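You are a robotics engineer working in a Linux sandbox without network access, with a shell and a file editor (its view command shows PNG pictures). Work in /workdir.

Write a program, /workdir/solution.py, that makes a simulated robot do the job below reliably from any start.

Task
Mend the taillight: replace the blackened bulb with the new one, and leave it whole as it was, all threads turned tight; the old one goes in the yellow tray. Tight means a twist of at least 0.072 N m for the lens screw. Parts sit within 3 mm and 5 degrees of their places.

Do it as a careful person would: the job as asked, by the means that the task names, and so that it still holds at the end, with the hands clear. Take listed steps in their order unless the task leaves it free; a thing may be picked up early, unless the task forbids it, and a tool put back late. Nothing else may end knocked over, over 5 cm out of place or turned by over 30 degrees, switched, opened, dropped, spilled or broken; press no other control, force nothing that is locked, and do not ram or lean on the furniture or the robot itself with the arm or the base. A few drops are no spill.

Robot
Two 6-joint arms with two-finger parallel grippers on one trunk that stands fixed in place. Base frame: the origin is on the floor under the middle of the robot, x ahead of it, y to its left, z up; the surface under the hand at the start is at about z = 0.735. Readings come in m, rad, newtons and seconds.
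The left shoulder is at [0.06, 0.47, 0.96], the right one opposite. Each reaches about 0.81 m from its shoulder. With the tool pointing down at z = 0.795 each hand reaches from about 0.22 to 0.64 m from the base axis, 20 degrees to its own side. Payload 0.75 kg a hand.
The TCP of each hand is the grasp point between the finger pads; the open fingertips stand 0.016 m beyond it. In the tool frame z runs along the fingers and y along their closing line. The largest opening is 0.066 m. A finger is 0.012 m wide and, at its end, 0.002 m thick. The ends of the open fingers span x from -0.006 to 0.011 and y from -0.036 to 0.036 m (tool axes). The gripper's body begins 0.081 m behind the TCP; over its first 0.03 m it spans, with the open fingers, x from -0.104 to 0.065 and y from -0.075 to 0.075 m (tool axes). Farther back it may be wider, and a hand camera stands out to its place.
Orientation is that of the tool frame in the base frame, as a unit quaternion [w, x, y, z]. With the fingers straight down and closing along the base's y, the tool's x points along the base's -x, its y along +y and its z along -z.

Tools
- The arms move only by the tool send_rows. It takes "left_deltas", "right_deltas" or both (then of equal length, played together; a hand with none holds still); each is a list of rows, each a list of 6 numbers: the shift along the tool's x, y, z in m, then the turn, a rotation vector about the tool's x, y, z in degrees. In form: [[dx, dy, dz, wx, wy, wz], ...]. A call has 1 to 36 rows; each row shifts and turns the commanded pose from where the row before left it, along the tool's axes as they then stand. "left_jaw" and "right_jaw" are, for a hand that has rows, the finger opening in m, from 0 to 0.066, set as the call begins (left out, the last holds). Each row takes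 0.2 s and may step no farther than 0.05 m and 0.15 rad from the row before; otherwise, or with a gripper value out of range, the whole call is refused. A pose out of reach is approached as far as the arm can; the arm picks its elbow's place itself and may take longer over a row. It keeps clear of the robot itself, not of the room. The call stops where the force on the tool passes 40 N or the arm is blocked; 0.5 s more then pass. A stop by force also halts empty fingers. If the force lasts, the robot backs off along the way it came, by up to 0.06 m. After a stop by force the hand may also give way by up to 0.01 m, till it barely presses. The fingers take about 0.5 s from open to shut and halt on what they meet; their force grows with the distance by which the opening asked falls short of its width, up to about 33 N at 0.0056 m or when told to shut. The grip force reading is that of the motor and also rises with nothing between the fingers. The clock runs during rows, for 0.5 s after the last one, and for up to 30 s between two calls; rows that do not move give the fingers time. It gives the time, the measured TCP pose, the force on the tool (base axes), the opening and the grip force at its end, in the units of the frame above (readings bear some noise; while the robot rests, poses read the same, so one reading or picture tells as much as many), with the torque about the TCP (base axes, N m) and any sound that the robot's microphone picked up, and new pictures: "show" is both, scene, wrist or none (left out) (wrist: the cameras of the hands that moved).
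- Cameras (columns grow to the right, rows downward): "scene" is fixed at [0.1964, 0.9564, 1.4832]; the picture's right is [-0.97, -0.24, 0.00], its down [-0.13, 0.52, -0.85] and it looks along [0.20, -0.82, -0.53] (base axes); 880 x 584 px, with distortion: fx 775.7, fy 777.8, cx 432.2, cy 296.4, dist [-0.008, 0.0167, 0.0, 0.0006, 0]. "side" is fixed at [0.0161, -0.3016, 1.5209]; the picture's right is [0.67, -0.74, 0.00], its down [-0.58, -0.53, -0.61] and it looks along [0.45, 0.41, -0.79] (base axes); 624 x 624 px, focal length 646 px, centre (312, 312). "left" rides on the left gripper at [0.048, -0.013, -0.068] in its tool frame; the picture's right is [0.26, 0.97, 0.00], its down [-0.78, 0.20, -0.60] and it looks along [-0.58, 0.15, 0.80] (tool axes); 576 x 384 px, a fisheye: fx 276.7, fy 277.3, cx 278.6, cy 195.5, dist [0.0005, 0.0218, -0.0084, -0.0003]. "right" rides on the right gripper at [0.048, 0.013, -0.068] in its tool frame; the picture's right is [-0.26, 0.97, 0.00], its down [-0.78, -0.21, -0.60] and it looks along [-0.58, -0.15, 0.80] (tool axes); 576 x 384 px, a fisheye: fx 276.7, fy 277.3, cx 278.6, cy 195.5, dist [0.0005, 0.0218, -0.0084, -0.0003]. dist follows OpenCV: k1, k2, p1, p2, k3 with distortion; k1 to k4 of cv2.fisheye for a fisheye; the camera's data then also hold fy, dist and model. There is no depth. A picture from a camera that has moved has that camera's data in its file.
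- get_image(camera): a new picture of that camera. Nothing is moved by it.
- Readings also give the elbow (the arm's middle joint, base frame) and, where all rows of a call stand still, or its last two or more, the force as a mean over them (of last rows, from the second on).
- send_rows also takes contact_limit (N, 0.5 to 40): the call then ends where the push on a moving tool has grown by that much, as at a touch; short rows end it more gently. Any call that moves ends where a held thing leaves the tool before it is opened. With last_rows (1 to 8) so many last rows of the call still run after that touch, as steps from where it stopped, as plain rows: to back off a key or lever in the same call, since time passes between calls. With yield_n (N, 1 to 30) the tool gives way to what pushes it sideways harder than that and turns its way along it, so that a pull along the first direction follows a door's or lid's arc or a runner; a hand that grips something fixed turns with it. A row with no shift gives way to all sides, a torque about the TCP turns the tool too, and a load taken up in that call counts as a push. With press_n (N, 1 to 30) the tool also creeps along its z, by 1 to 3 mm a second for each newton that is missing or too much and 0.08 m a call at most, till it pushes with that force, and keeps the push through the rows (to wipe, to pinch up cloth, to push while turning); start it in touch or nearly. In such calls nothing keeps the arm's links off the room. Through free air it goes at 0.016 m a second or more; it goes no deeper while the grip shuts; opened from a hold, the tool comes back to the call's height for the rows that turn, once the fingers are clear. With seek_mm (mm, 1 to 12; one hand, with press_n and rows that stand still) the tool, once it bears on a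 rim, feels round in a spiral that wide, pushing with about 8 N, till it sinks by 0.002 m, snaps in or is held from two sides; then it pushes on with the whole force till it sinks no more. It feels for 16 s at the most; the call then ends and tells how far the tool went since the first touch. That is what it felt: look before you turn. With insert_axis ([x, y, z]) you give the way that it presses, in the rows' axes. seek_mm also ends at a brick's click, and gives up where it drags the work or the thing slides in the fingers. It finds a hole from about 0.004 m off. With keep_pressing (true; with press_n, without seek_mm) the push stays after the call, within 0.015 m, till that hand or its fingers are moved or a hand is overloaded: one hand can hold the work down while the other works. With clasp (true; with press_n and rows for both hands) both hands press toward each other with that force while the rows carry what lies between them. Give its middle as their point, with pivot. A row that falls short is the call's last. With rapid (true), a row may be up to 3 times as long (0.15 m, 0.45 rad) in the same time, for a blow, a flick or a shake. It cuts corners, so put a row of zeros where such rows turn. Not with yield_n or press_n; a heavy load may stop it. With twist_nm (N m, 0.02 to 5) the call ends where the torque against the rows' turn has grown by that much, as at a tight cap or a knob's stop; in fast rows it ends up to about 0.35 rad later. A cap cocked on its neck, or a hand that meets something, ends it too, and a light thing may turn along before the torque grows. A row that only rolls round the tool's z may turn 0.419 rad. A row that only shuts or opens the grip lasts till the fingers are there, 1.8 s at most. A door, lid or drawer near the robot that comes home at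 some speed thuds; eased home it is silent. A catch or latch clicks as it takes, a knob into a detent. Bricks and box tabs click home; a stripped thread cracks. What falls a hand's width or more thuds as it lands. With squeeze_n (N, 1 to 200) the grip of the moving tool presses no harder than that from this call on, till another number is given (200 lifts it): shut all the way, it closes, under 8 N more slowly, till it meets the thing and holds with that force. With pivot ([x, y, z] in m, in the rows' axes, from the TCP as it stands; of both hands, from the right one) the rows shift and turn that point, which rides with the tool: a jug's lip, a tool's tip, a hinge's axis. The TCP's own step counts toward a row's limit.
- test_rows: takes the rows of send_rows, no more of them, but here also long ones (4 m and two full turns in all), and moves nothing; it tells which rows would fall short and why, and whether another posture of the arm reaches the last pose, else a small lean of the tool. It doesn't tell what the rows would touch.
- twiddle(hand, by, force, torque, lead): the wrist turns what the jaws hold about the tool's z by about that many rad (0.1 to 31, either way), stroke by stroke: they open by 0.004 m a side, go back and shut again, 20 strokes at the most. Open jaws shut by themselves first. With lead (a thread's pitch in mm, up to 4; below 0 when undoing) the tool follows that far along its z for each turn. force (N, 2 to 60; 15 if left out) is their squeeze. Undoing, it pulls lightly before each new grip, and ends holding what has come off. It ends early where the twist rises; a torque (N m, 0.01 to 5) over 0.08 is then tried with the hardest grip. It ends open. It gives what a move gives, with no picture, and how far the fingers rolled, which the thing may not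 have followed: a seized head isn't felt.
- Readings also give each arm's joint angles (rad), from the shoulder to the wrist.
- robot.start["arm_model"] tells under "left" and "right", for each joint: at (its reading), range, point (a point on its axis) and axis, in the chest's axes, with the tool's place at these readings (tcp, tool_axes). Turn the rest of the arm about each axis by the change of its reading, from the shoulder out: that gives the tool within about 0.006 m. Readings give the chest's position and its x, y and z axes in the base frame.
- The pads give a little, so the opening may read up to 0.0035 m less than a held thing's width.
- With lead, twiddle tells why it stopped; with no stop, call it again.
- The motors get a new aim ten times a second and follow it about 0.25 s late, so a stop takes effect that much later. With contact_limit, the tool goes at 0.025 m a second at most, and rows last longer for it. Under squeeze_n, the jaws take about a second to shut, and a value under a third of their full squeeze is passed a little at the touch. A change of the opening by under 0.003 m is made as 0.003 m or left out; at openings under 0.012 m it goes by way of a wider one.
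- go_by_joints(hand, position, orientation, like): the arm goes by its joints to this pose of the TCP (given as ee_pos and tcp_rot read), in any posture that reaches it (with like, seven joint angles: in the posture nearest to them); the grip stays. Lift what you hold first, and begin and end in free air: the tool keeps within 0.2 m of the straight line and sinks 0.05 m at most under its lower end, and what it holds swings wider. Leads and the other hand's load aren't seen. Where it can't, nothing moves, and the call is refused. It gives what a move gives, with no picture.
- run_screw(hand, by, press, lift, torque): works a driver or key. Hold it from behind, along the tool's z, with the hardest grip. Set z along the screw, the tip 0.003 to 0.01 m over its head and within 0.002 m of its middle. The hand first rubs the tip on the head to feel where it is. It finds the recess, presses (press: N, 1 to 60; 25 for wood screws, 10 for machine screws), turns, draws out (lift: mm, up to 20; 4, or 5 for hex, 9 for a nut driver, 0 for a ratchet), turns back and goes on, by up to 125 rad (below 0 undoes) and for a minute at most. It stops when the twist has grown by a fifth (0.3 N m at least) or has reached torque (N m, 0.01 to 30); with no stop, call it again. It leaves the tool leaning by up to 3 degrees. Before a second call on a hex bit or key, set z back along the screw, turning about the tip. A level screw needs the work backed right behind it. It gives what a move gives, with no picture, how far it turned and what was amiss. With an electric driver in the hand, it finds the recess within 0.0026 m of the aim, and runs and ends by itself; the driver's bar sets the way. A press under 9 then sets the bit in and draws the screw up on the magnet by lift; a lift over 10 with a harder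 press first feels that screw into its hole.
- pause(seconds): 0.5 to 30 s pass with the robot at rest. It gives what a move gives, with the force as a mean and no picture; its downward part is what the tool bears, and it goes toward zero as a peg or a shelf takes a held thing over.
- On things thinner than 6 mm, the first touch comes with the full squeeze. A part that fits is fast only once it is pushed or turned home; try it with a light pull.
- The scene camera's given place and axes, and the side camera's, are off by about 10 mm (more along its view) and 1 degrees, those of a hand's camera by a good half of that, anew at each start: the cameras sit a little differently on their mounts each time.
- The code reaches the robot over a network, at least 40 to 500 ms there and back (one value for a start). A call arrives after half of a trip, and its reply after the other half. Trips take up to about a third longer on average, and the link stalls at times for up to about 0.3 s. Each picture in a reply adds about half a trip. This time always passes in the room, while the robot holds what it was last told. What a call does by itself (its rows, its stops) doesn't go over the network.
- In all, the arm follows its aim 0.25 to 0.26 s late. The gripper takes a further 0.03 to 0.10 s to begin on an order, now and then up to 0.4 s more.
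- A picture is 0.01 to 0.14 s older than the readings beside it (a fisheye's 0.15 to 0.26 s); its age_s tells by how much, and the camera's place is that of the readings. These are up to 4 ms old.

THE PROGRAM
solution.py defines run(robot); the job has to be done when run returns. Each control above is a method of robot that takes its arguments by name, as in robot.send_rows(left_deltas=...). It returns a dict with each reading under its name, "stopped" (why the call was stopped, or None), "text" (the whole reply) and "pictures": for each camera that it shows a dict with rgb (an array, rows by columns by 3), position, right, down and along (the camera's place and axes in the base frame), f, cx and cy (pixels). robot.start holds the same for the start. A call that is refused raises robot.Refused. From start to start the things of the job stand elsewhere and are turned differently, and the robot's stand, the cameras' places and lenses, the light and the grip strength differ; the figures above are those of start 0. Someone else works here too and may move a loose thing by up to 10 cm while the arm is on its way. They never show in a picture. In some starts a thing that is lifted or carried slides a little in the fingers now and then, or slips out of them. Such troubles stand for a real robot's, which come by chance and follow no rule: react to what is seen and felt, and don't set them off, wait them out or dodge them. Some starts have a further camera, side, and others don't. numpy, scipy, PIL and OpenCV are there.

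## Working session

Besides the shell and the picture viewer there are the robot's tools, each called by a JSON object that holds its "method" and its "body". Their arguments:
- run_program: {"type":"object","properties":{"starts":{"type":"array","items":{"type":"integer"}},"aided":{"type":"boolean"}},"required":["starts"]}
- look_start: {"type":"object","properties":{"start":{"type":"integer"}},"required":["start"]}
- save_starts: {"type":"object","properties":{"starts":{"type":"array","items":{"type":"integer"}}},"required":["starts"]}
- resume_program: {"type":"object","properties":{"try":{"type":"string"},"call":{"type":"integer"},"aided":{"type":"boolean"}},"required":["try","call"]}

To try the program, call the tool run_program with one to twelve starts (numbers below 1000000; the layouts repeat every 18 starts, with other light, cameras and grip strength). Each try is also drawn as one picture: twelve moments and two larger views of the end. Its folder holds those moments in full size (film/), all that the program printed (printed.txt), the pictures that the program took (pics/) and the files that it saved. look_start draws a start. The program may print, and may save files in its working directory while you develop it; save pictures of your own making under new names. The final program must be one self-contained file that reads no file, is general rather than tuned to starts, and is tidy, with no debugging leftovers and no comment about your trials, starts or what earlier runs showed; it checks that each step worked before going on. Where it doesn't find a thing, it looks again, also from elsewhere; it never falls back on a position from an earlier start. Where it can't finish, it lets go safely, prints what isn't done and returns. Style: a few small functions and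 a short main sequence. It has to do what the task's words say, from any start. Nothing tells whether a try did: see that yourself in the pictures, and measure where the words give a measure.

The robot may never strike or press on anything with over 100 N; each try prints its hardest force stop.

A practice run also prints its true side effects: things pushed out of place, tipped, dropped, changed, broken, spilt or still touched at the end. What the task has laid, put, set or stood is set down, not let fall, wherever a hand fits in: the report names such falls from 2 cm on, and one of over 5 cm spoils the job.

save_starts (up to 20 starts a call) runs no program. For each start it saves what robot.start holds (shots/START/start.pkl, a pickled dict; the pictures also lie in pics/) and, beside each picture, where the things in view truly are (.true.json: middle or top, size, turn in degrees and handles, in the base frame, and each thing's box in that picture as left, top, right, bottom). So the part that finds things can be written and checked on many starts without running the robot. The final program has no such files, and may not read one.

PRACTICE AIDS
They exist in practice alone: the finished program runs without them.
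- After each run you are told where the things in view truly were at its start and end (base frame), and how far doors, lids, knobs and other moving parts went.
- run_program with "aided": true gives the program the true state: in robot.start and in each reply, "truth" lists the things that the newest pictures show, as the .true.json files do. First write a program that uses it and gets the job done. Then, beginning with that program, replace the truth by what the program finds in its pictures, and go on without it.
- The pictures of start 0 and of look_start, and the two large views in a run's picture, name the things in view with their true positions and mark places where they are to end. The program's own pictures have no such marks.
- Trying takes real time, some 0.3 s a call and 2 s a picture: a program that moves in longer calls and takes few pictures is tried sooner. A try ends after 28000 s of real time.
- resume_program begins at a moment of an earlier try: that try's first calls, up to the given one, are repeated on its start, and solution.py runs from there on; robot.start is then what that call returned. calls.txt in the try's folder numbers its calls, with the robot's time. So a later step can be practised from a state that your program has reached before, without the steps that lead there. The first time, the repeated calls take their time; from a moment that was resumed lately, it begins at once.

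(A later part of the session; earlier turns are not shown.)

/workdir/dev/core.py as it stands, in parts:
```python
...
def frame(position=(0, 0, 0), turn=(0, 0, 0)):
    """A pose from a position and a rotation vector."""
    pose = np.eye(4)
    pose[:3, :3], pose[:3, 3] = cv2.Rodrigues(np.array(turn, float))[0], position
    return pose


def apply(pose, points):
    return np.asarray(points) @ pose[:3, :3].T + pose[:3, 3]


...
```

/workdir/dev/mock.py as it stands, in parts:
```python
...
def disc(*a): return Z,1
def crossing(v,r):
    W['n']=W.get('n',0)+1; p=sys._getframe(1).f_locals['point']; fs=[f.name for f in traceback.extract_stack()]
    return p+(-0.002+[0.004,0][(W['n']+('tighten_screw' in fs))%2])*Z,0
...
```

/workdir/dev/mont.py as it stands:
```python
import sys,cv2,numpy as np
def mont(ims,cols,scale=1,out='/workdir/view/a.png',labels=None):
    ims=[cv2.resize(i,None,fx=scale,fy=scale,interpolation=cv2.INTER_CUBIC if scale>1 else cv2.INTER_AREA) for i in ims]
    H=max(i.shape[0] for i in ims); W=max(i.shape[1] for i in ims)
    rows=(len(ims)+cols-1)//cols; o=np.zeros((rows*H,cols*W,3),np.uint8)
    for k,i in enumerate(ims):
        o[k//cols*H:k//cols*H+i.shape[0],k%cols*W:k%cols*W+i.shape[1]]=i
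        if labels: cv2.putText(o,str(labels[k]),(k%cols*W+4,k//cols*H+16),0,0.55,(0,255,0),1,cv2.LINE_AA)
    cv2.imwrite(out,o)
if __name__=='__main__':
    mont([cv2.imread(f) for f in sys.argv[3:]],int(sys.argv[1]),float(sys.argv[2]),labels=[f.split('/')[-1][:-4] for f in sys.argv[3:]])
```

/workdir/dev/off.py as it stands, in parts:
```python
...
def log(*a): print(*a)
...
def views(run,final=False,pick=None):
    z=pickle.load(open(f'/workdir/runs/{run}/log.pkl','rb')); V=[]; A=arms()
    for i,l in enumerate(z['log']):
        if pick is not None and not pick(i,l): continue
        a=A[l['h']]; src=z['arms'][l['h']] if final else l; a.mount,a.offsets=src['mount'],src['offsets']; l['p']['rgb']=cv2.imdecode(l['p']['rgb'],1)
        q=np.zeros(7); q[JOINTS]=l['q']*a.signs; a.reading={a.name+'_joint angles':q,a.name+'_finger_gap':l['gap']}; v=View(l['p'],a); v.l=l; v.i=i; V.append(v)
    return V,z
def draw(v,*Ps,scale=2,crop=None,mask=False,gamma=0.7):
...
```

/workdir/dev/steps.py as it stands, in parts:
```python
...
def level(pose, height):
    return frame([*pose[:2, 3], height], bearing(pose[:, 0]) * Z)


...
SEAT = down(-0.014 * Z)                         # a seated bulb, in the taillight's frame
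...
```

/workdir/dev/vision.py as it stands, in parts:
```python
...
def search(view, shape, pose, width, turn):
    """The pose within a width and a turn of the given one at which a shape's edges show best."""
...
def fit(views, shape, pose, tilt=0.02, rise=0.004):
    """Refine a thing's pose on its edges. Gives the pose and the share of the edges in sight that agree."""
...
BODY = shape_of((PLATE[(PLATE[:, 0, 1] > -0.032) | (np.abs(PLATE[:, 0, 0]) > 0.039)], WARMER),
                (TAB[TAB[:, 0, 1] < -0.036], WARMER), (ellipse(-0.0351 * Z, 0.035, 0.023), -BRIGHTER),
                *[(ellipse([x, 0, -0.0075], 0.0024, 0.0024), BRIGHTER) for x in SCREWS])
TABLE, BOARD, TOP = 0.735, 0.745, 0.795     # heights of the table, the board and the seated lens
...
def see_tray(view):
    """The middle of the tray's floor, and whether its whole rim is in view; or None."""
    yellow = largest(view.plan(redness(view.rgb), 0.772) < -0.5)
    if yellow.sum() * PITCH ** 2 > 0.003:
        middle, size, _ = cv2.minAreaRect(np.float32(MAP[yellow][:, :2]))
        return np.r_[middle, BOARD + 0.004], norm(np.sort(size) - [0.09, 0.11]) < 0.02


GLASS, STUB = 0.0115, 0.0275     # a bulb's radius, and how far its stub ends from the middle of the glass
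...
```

```bash
cd /workdir/dev; cat > v1.py <<'E'
from off import *
V,z=views('047_start6',pick=lambda i,l: i in (65,67,69,70,71,72,89,94,95))
mont([draw(v,scale=1) for v in V],3,labels=[v.i for v in V])
E
python3 v1.py
```

```text
(no output)
```

View /workdir/view/a.png

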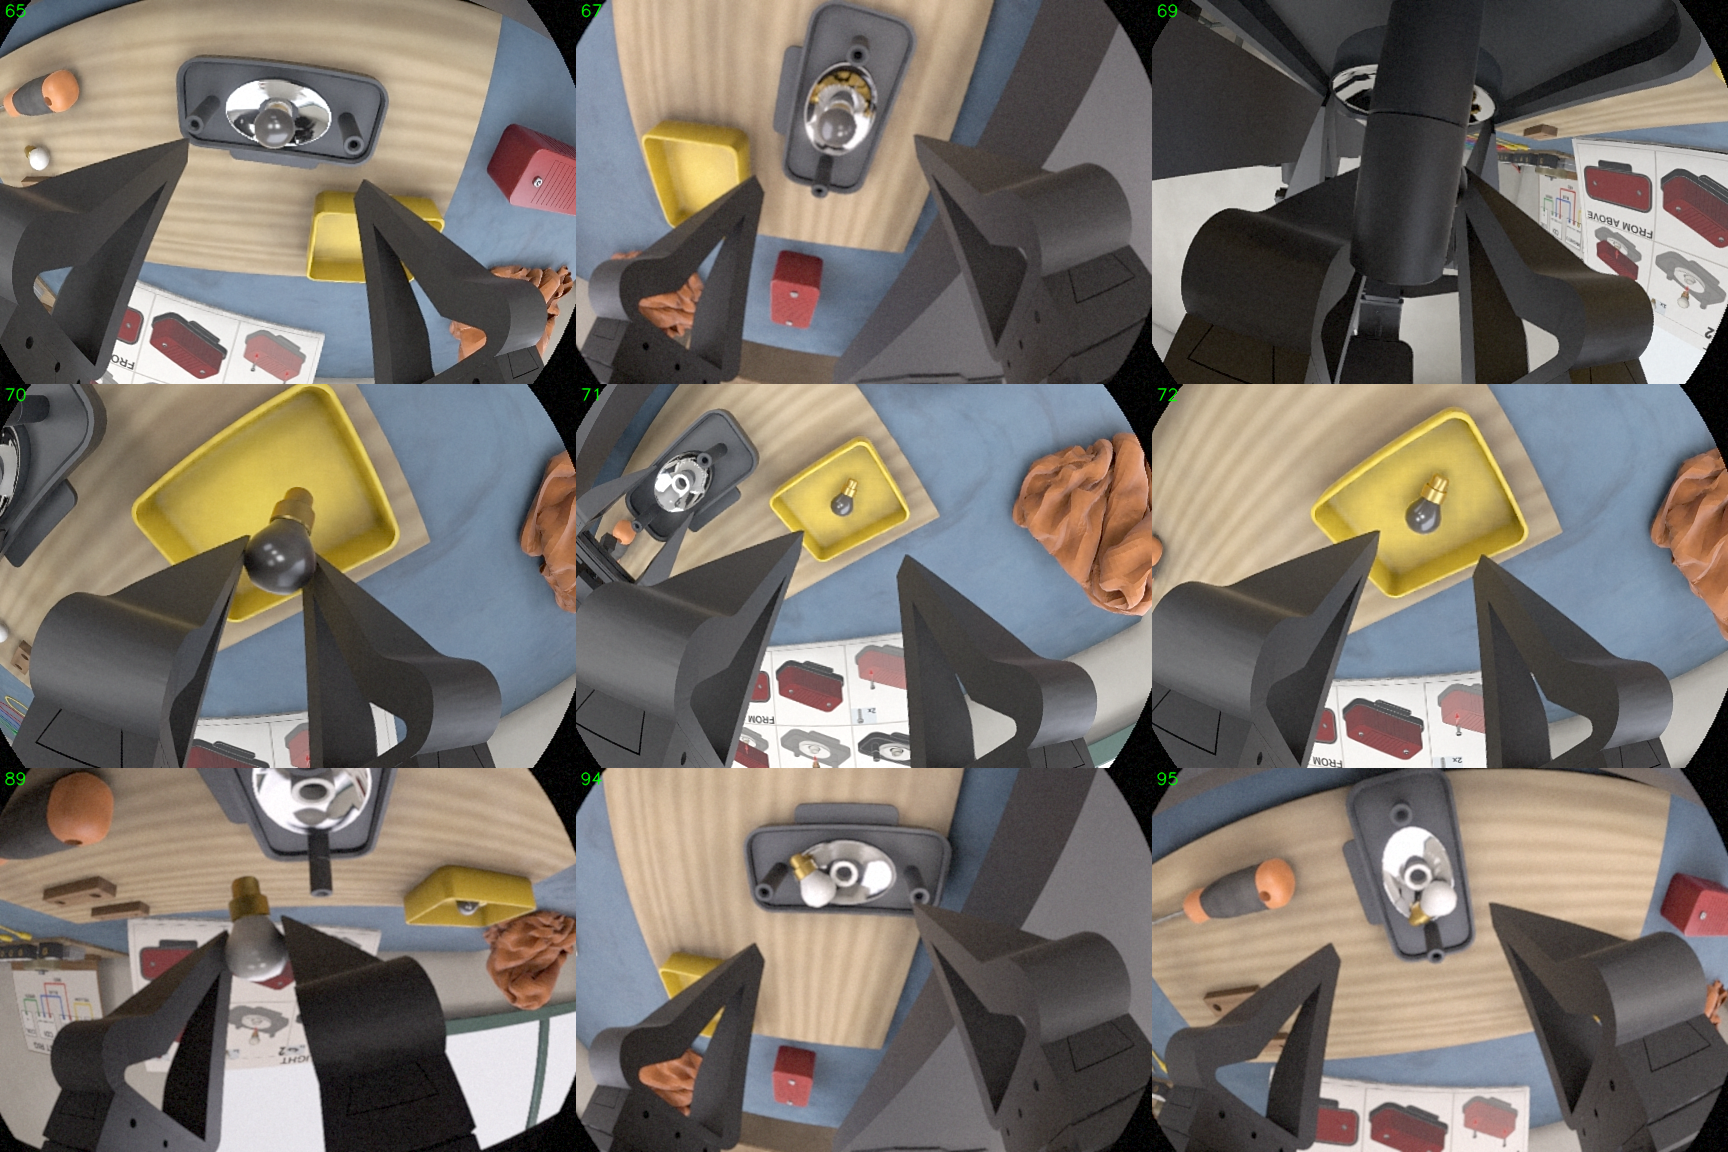

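```bash
cd /workdir/dev; cat > v1.py <<'E'
from off import *
for run in('047_start6','047_start17'):
    V,z=views(run,pick=lambda i,l: 'fit_bulb' in l['tag'] or 'discard_bulb' in l['tag'])
    print(run,[(v.i,v.l['h'][0],v.l['tag'][0][:4],v.l['tag'][2][:9]) for v in V])
    P=[v for v in V if 'measure_body' in v.l['tag'] and 'close_views' in v.l['tag']]
    for a,b in zip(P[::2],P[1::2]):
        g=a.l['light']; fits=[fit([a,b],BODY,search(a,BODY,g@frame(turn=h*Z),0.012,0.07)) for h in(0,np.pi)]; body,sh=max(fits,key=lambda f:f[1])
        if sh<0.5: continue
        seat=(level(body,TOP)@SEAT)[:3,3]
        for name,f in(('dark',lambda v:np.log(v.rgb.max(2)+8)),('white',lambda v:-np.log(v.rgb.min(2)+8))):
            rays,c=zip(*[disc(v,f(v),seat,GLASS,0.006) for v in(a,b)]); p,m=crossing([a,b],rays); print(a.i,name,round(sh,2),(p-seat)*1e3,round(m*1e3,2),np.array(c))
    for v in V:
        if v.l['tag'][0]=='discard_bulb' or v.l['tag'][:2]==['look_at','discard_bulb'] or 'find_tray' in v.l['tag']:
            s=see_tray(v); print(v.i,'tray',s, None if s is None else disc(v,np.log(v.rgb.max(2)+8),s[0]+GLASS*Z,GLASS,0.035)[1])
E
time python3 v1.py
```

```text
047_start6 [(64, 'l', 'look', 'find_tray'), (65, 'l', 'look', 'measure_b'), (66, 'l', 'look', 'measure_b'), (67, 'r', 'look', 'measure_b'), (68, 'r', 'look', 'measure_b'), (69, 'l', 'disc', 'attempt'), (70, 'l', 'disc', 'attempt'), (71, 'l', 'look', 'attempt'), (72, 'l', 'look', 'attempt'), (73, 'r', 'look', 'measure_b'), (74, 'r', 'look', 'measure_b'), (75, 'r', 'look', 'measure_b'), (76, 'r', 'look', 'measure_b'), (77, 'r', 'look', 'measure_b'), (78, 'r', 'look', 'measure_b'), (79, 'r', 'look', 'measure_b'), (80, 'r', 'look', 'measure_b'), (81, 'r', 'look', 'measure_b'), (82, 'r', 'look', 'measure_b'), (83, 'r',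 'look', 'measure_b'), (84, 'r', 'look', 'measure_b'), (85, 'r', 'look', 'find_bulb'), (86, 'r', 'look', 'measure_b'), (87, 'r', 'look', 'measure_b'), (88, 'r', 'look', 'measure_b'), (89, 'r', 'fit_', 'attempt'), (90, 'l', 'fit_', 'attempt'), (91, 'l', 'fit_', 'attempt'), (92, 'l', 'fit_', 'attempt'), (93, 'l', 'fit_', 'attempt'), (94, 'r', 'look', 'measure_b'), (95, 'r', 'look', 'measure_b')]
65 dark 0.83 [-0.4131 -5.0532 -8.8462] 1.13 [0.0302 0.3336]
65 white 0.83 [ 3.6421 -2.7415 -1.6674] 3.76 [-0.0107  0.0272]
67 dark 0.74 [-2.0824 -2.7435  2.0945] 3.01 [0.3832 0.1733]
67 white 0.74 [ 7.8926  5.6786 -9.888 ] 1.09 [0.11  0.015]
94 dark 0.58 [-8.8445 -4.3374 16.766 ] 1.07 [-0.0306  0.0767]
94 white 0.58 [ 12.6165  10.6459 -12.7601] 1.03 [-0.1004  0.0053]
64 tray (array([0.3918, 0.1472, 0.749 ]), np.True_) 0.06068918748853647
69 tray None None
70 tray (array([0.3914, 0.143 , 0.749 ]), np.True_) 0.3050968011199112
71 tray (array([0.3922, 0.1442, 0.749 ]), np.True_) 0.686414533048184
72 tray (array([0.3921, 0.1415, 0.749 ]), np.True_) 0.7138296424662047
047_start17 [(65, 'l', 'look', 'find_tray'), (66, 'l', 'look', 'measure_b'), (67, 'l', 'look', 'measure_b'), (68, 'l', 'look', 'measure_b'), (69, 'l', 'look', 'measure_b'), (70, 'l', 'look', 'measure_b'), (71, 'r', 'look', 'measure_b'), (72, 'r', 'look', 'measure_b'), (73, 'r', 'look', 'measure_b'), (74, 'r', 'look', 'measure_b'), (75, 'r', 'look', 'measure_b'), (76, 'l', 'disc', 'attempt'), (77, 'l', 'disc', 'attempt'), (78, 'l', 'look', 'attempt'), (79, 'l', 'look', 'attempt'), (80, 'r', 'look', 'measure_b'), (81, 'r', 'look', 'measure_b'), (82, 'r', 'look', 'measure_b'), (83, 'r', 'look', 'measure_b'), (84, 'r', 'look', 'measure_b'), (85, 'r', 'look', 'measure_b'), (86, 'r', 'look', 'measure_b'), (87, 'r', 'look', 'measure_b'),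 (88, 'r', 'look', 'measure_b'), (89, 'r', 'look', 'measure_b'), (90, 'r', 'look', 'measure_b'), (91, 'r', 'look', 'measure_b'), (92, 'r', 'look', 'measure_b'), (93, 'r', 'look', 'measure_b'), (94, 'r', 'look', 'measure_b'), (95, 'r', 'look', 'measure_b'), (96, 'r', 'look', 'measure_b'), (97, 'r', 'look', 'measure_b'), (98, 'r', 'look', 'measure_b'), (99, 'r', 'look', 'measure_b'), (100, 'r', 'look', 'measure_b'), (101, 'r', 'look', 'measure_b'), (102, 'r', 'look', 'measure_b'), (103, 'r', 'look', 'measure_b'), (104, 'r', 'look', 'measure_b'), (105, 'r', 'look', 'measure_b'), (106, 'r', 'look', 'measure_b'), (107, 'r', 'look', 'measure_b')]
74 dark 0.73 [-1.8375 -0.183  -5.9402] 3.26 [0.438 0.007]
74 white 0.73 [  7.6871   0.8248 -10.0166] 0.81 [ 0.0859 -0.1232]
65 tray (array([0.4829, 0.0943, 0.749 ]), np.True_) 0.14000824197337358
76 tray (array([0.4726, 0.0682, 0.749 ]), np.False_) 0.28647087738213417
77 tray (array([0.4876, 0.0901, 0.749 ]), np.True_) 0.3253597845994323
78 tray (array([0.4872, 0.0902, 0.749 ]), np.True_) 0.6446899503463321
79 tray (array([0.4871, 0.0897, 0.749 ]), np.True_) 0.7307035853814603
real	0m11.997s
user	0m11.558s
sys	0m0.562s
```

```bash
cd /workdir/dev; cat > v1.py <<'E'
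from off import *
V,z=views('047_start6',pick=lambda i,l: i in (65,66,67,68,83,84,94,95,89))
D={v.i:v for v in V}; ims=[]
for a,b in((65,66),(67,68),(83,84),(94,95)):
    a,b=D[a],D[b]; g=a.l['light'] if a.i<80 else D[94].l['light']
    body,sh=max([fit([a,b],BODY,search(a,BODY,g@frame(turn=h*Z),0.012,0.07)) for h in(0,np.pi)],key=lambda f:f[1])
    if a.i>80:
        for r in(0.006,):
            s=apply(body,-0.032*Z); rays,c=zip(*[disc(v,np.log(v.rgb.max(2)+8),s,r,0.004) for v in(a,b)]); p,m=crossing([a,b],rays); print(a.i,apply(inv(body),p)*1e3,m*1e3,c)
    else:
        s=apply(body,-0.032*Z); print([disc(v,np.log(v.rgb.max(2)+8),s,0.006,0.002)[1] for v in(a,b)])
    for v in(a,b): ims.append(draw(v,scale=4,crop=(apply(body,-0.028*Z),(480,400))))
mont(ims,4)
E
time python3 v1.py
```

```text
[np.float64(0.21066660435538376), np.float64(0.18865786192924344)]
[np.float64(0.16028241586423553), np.float64(0.22256235020914134)]
83 [  0.0488   0.2582 -36.0454] 0.41879353179169454 (np.float64(0.6448132289443564), np.float64(0.8102357287967917))
94 [ -0.0514  -0.029  -35.1199] 0.5318046499423351 (np.float64(0.7057924040807969), np.float64(0.7088567616893664))
real	0m3.685s
user	0m3.587s
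sys	0m0.280s
```

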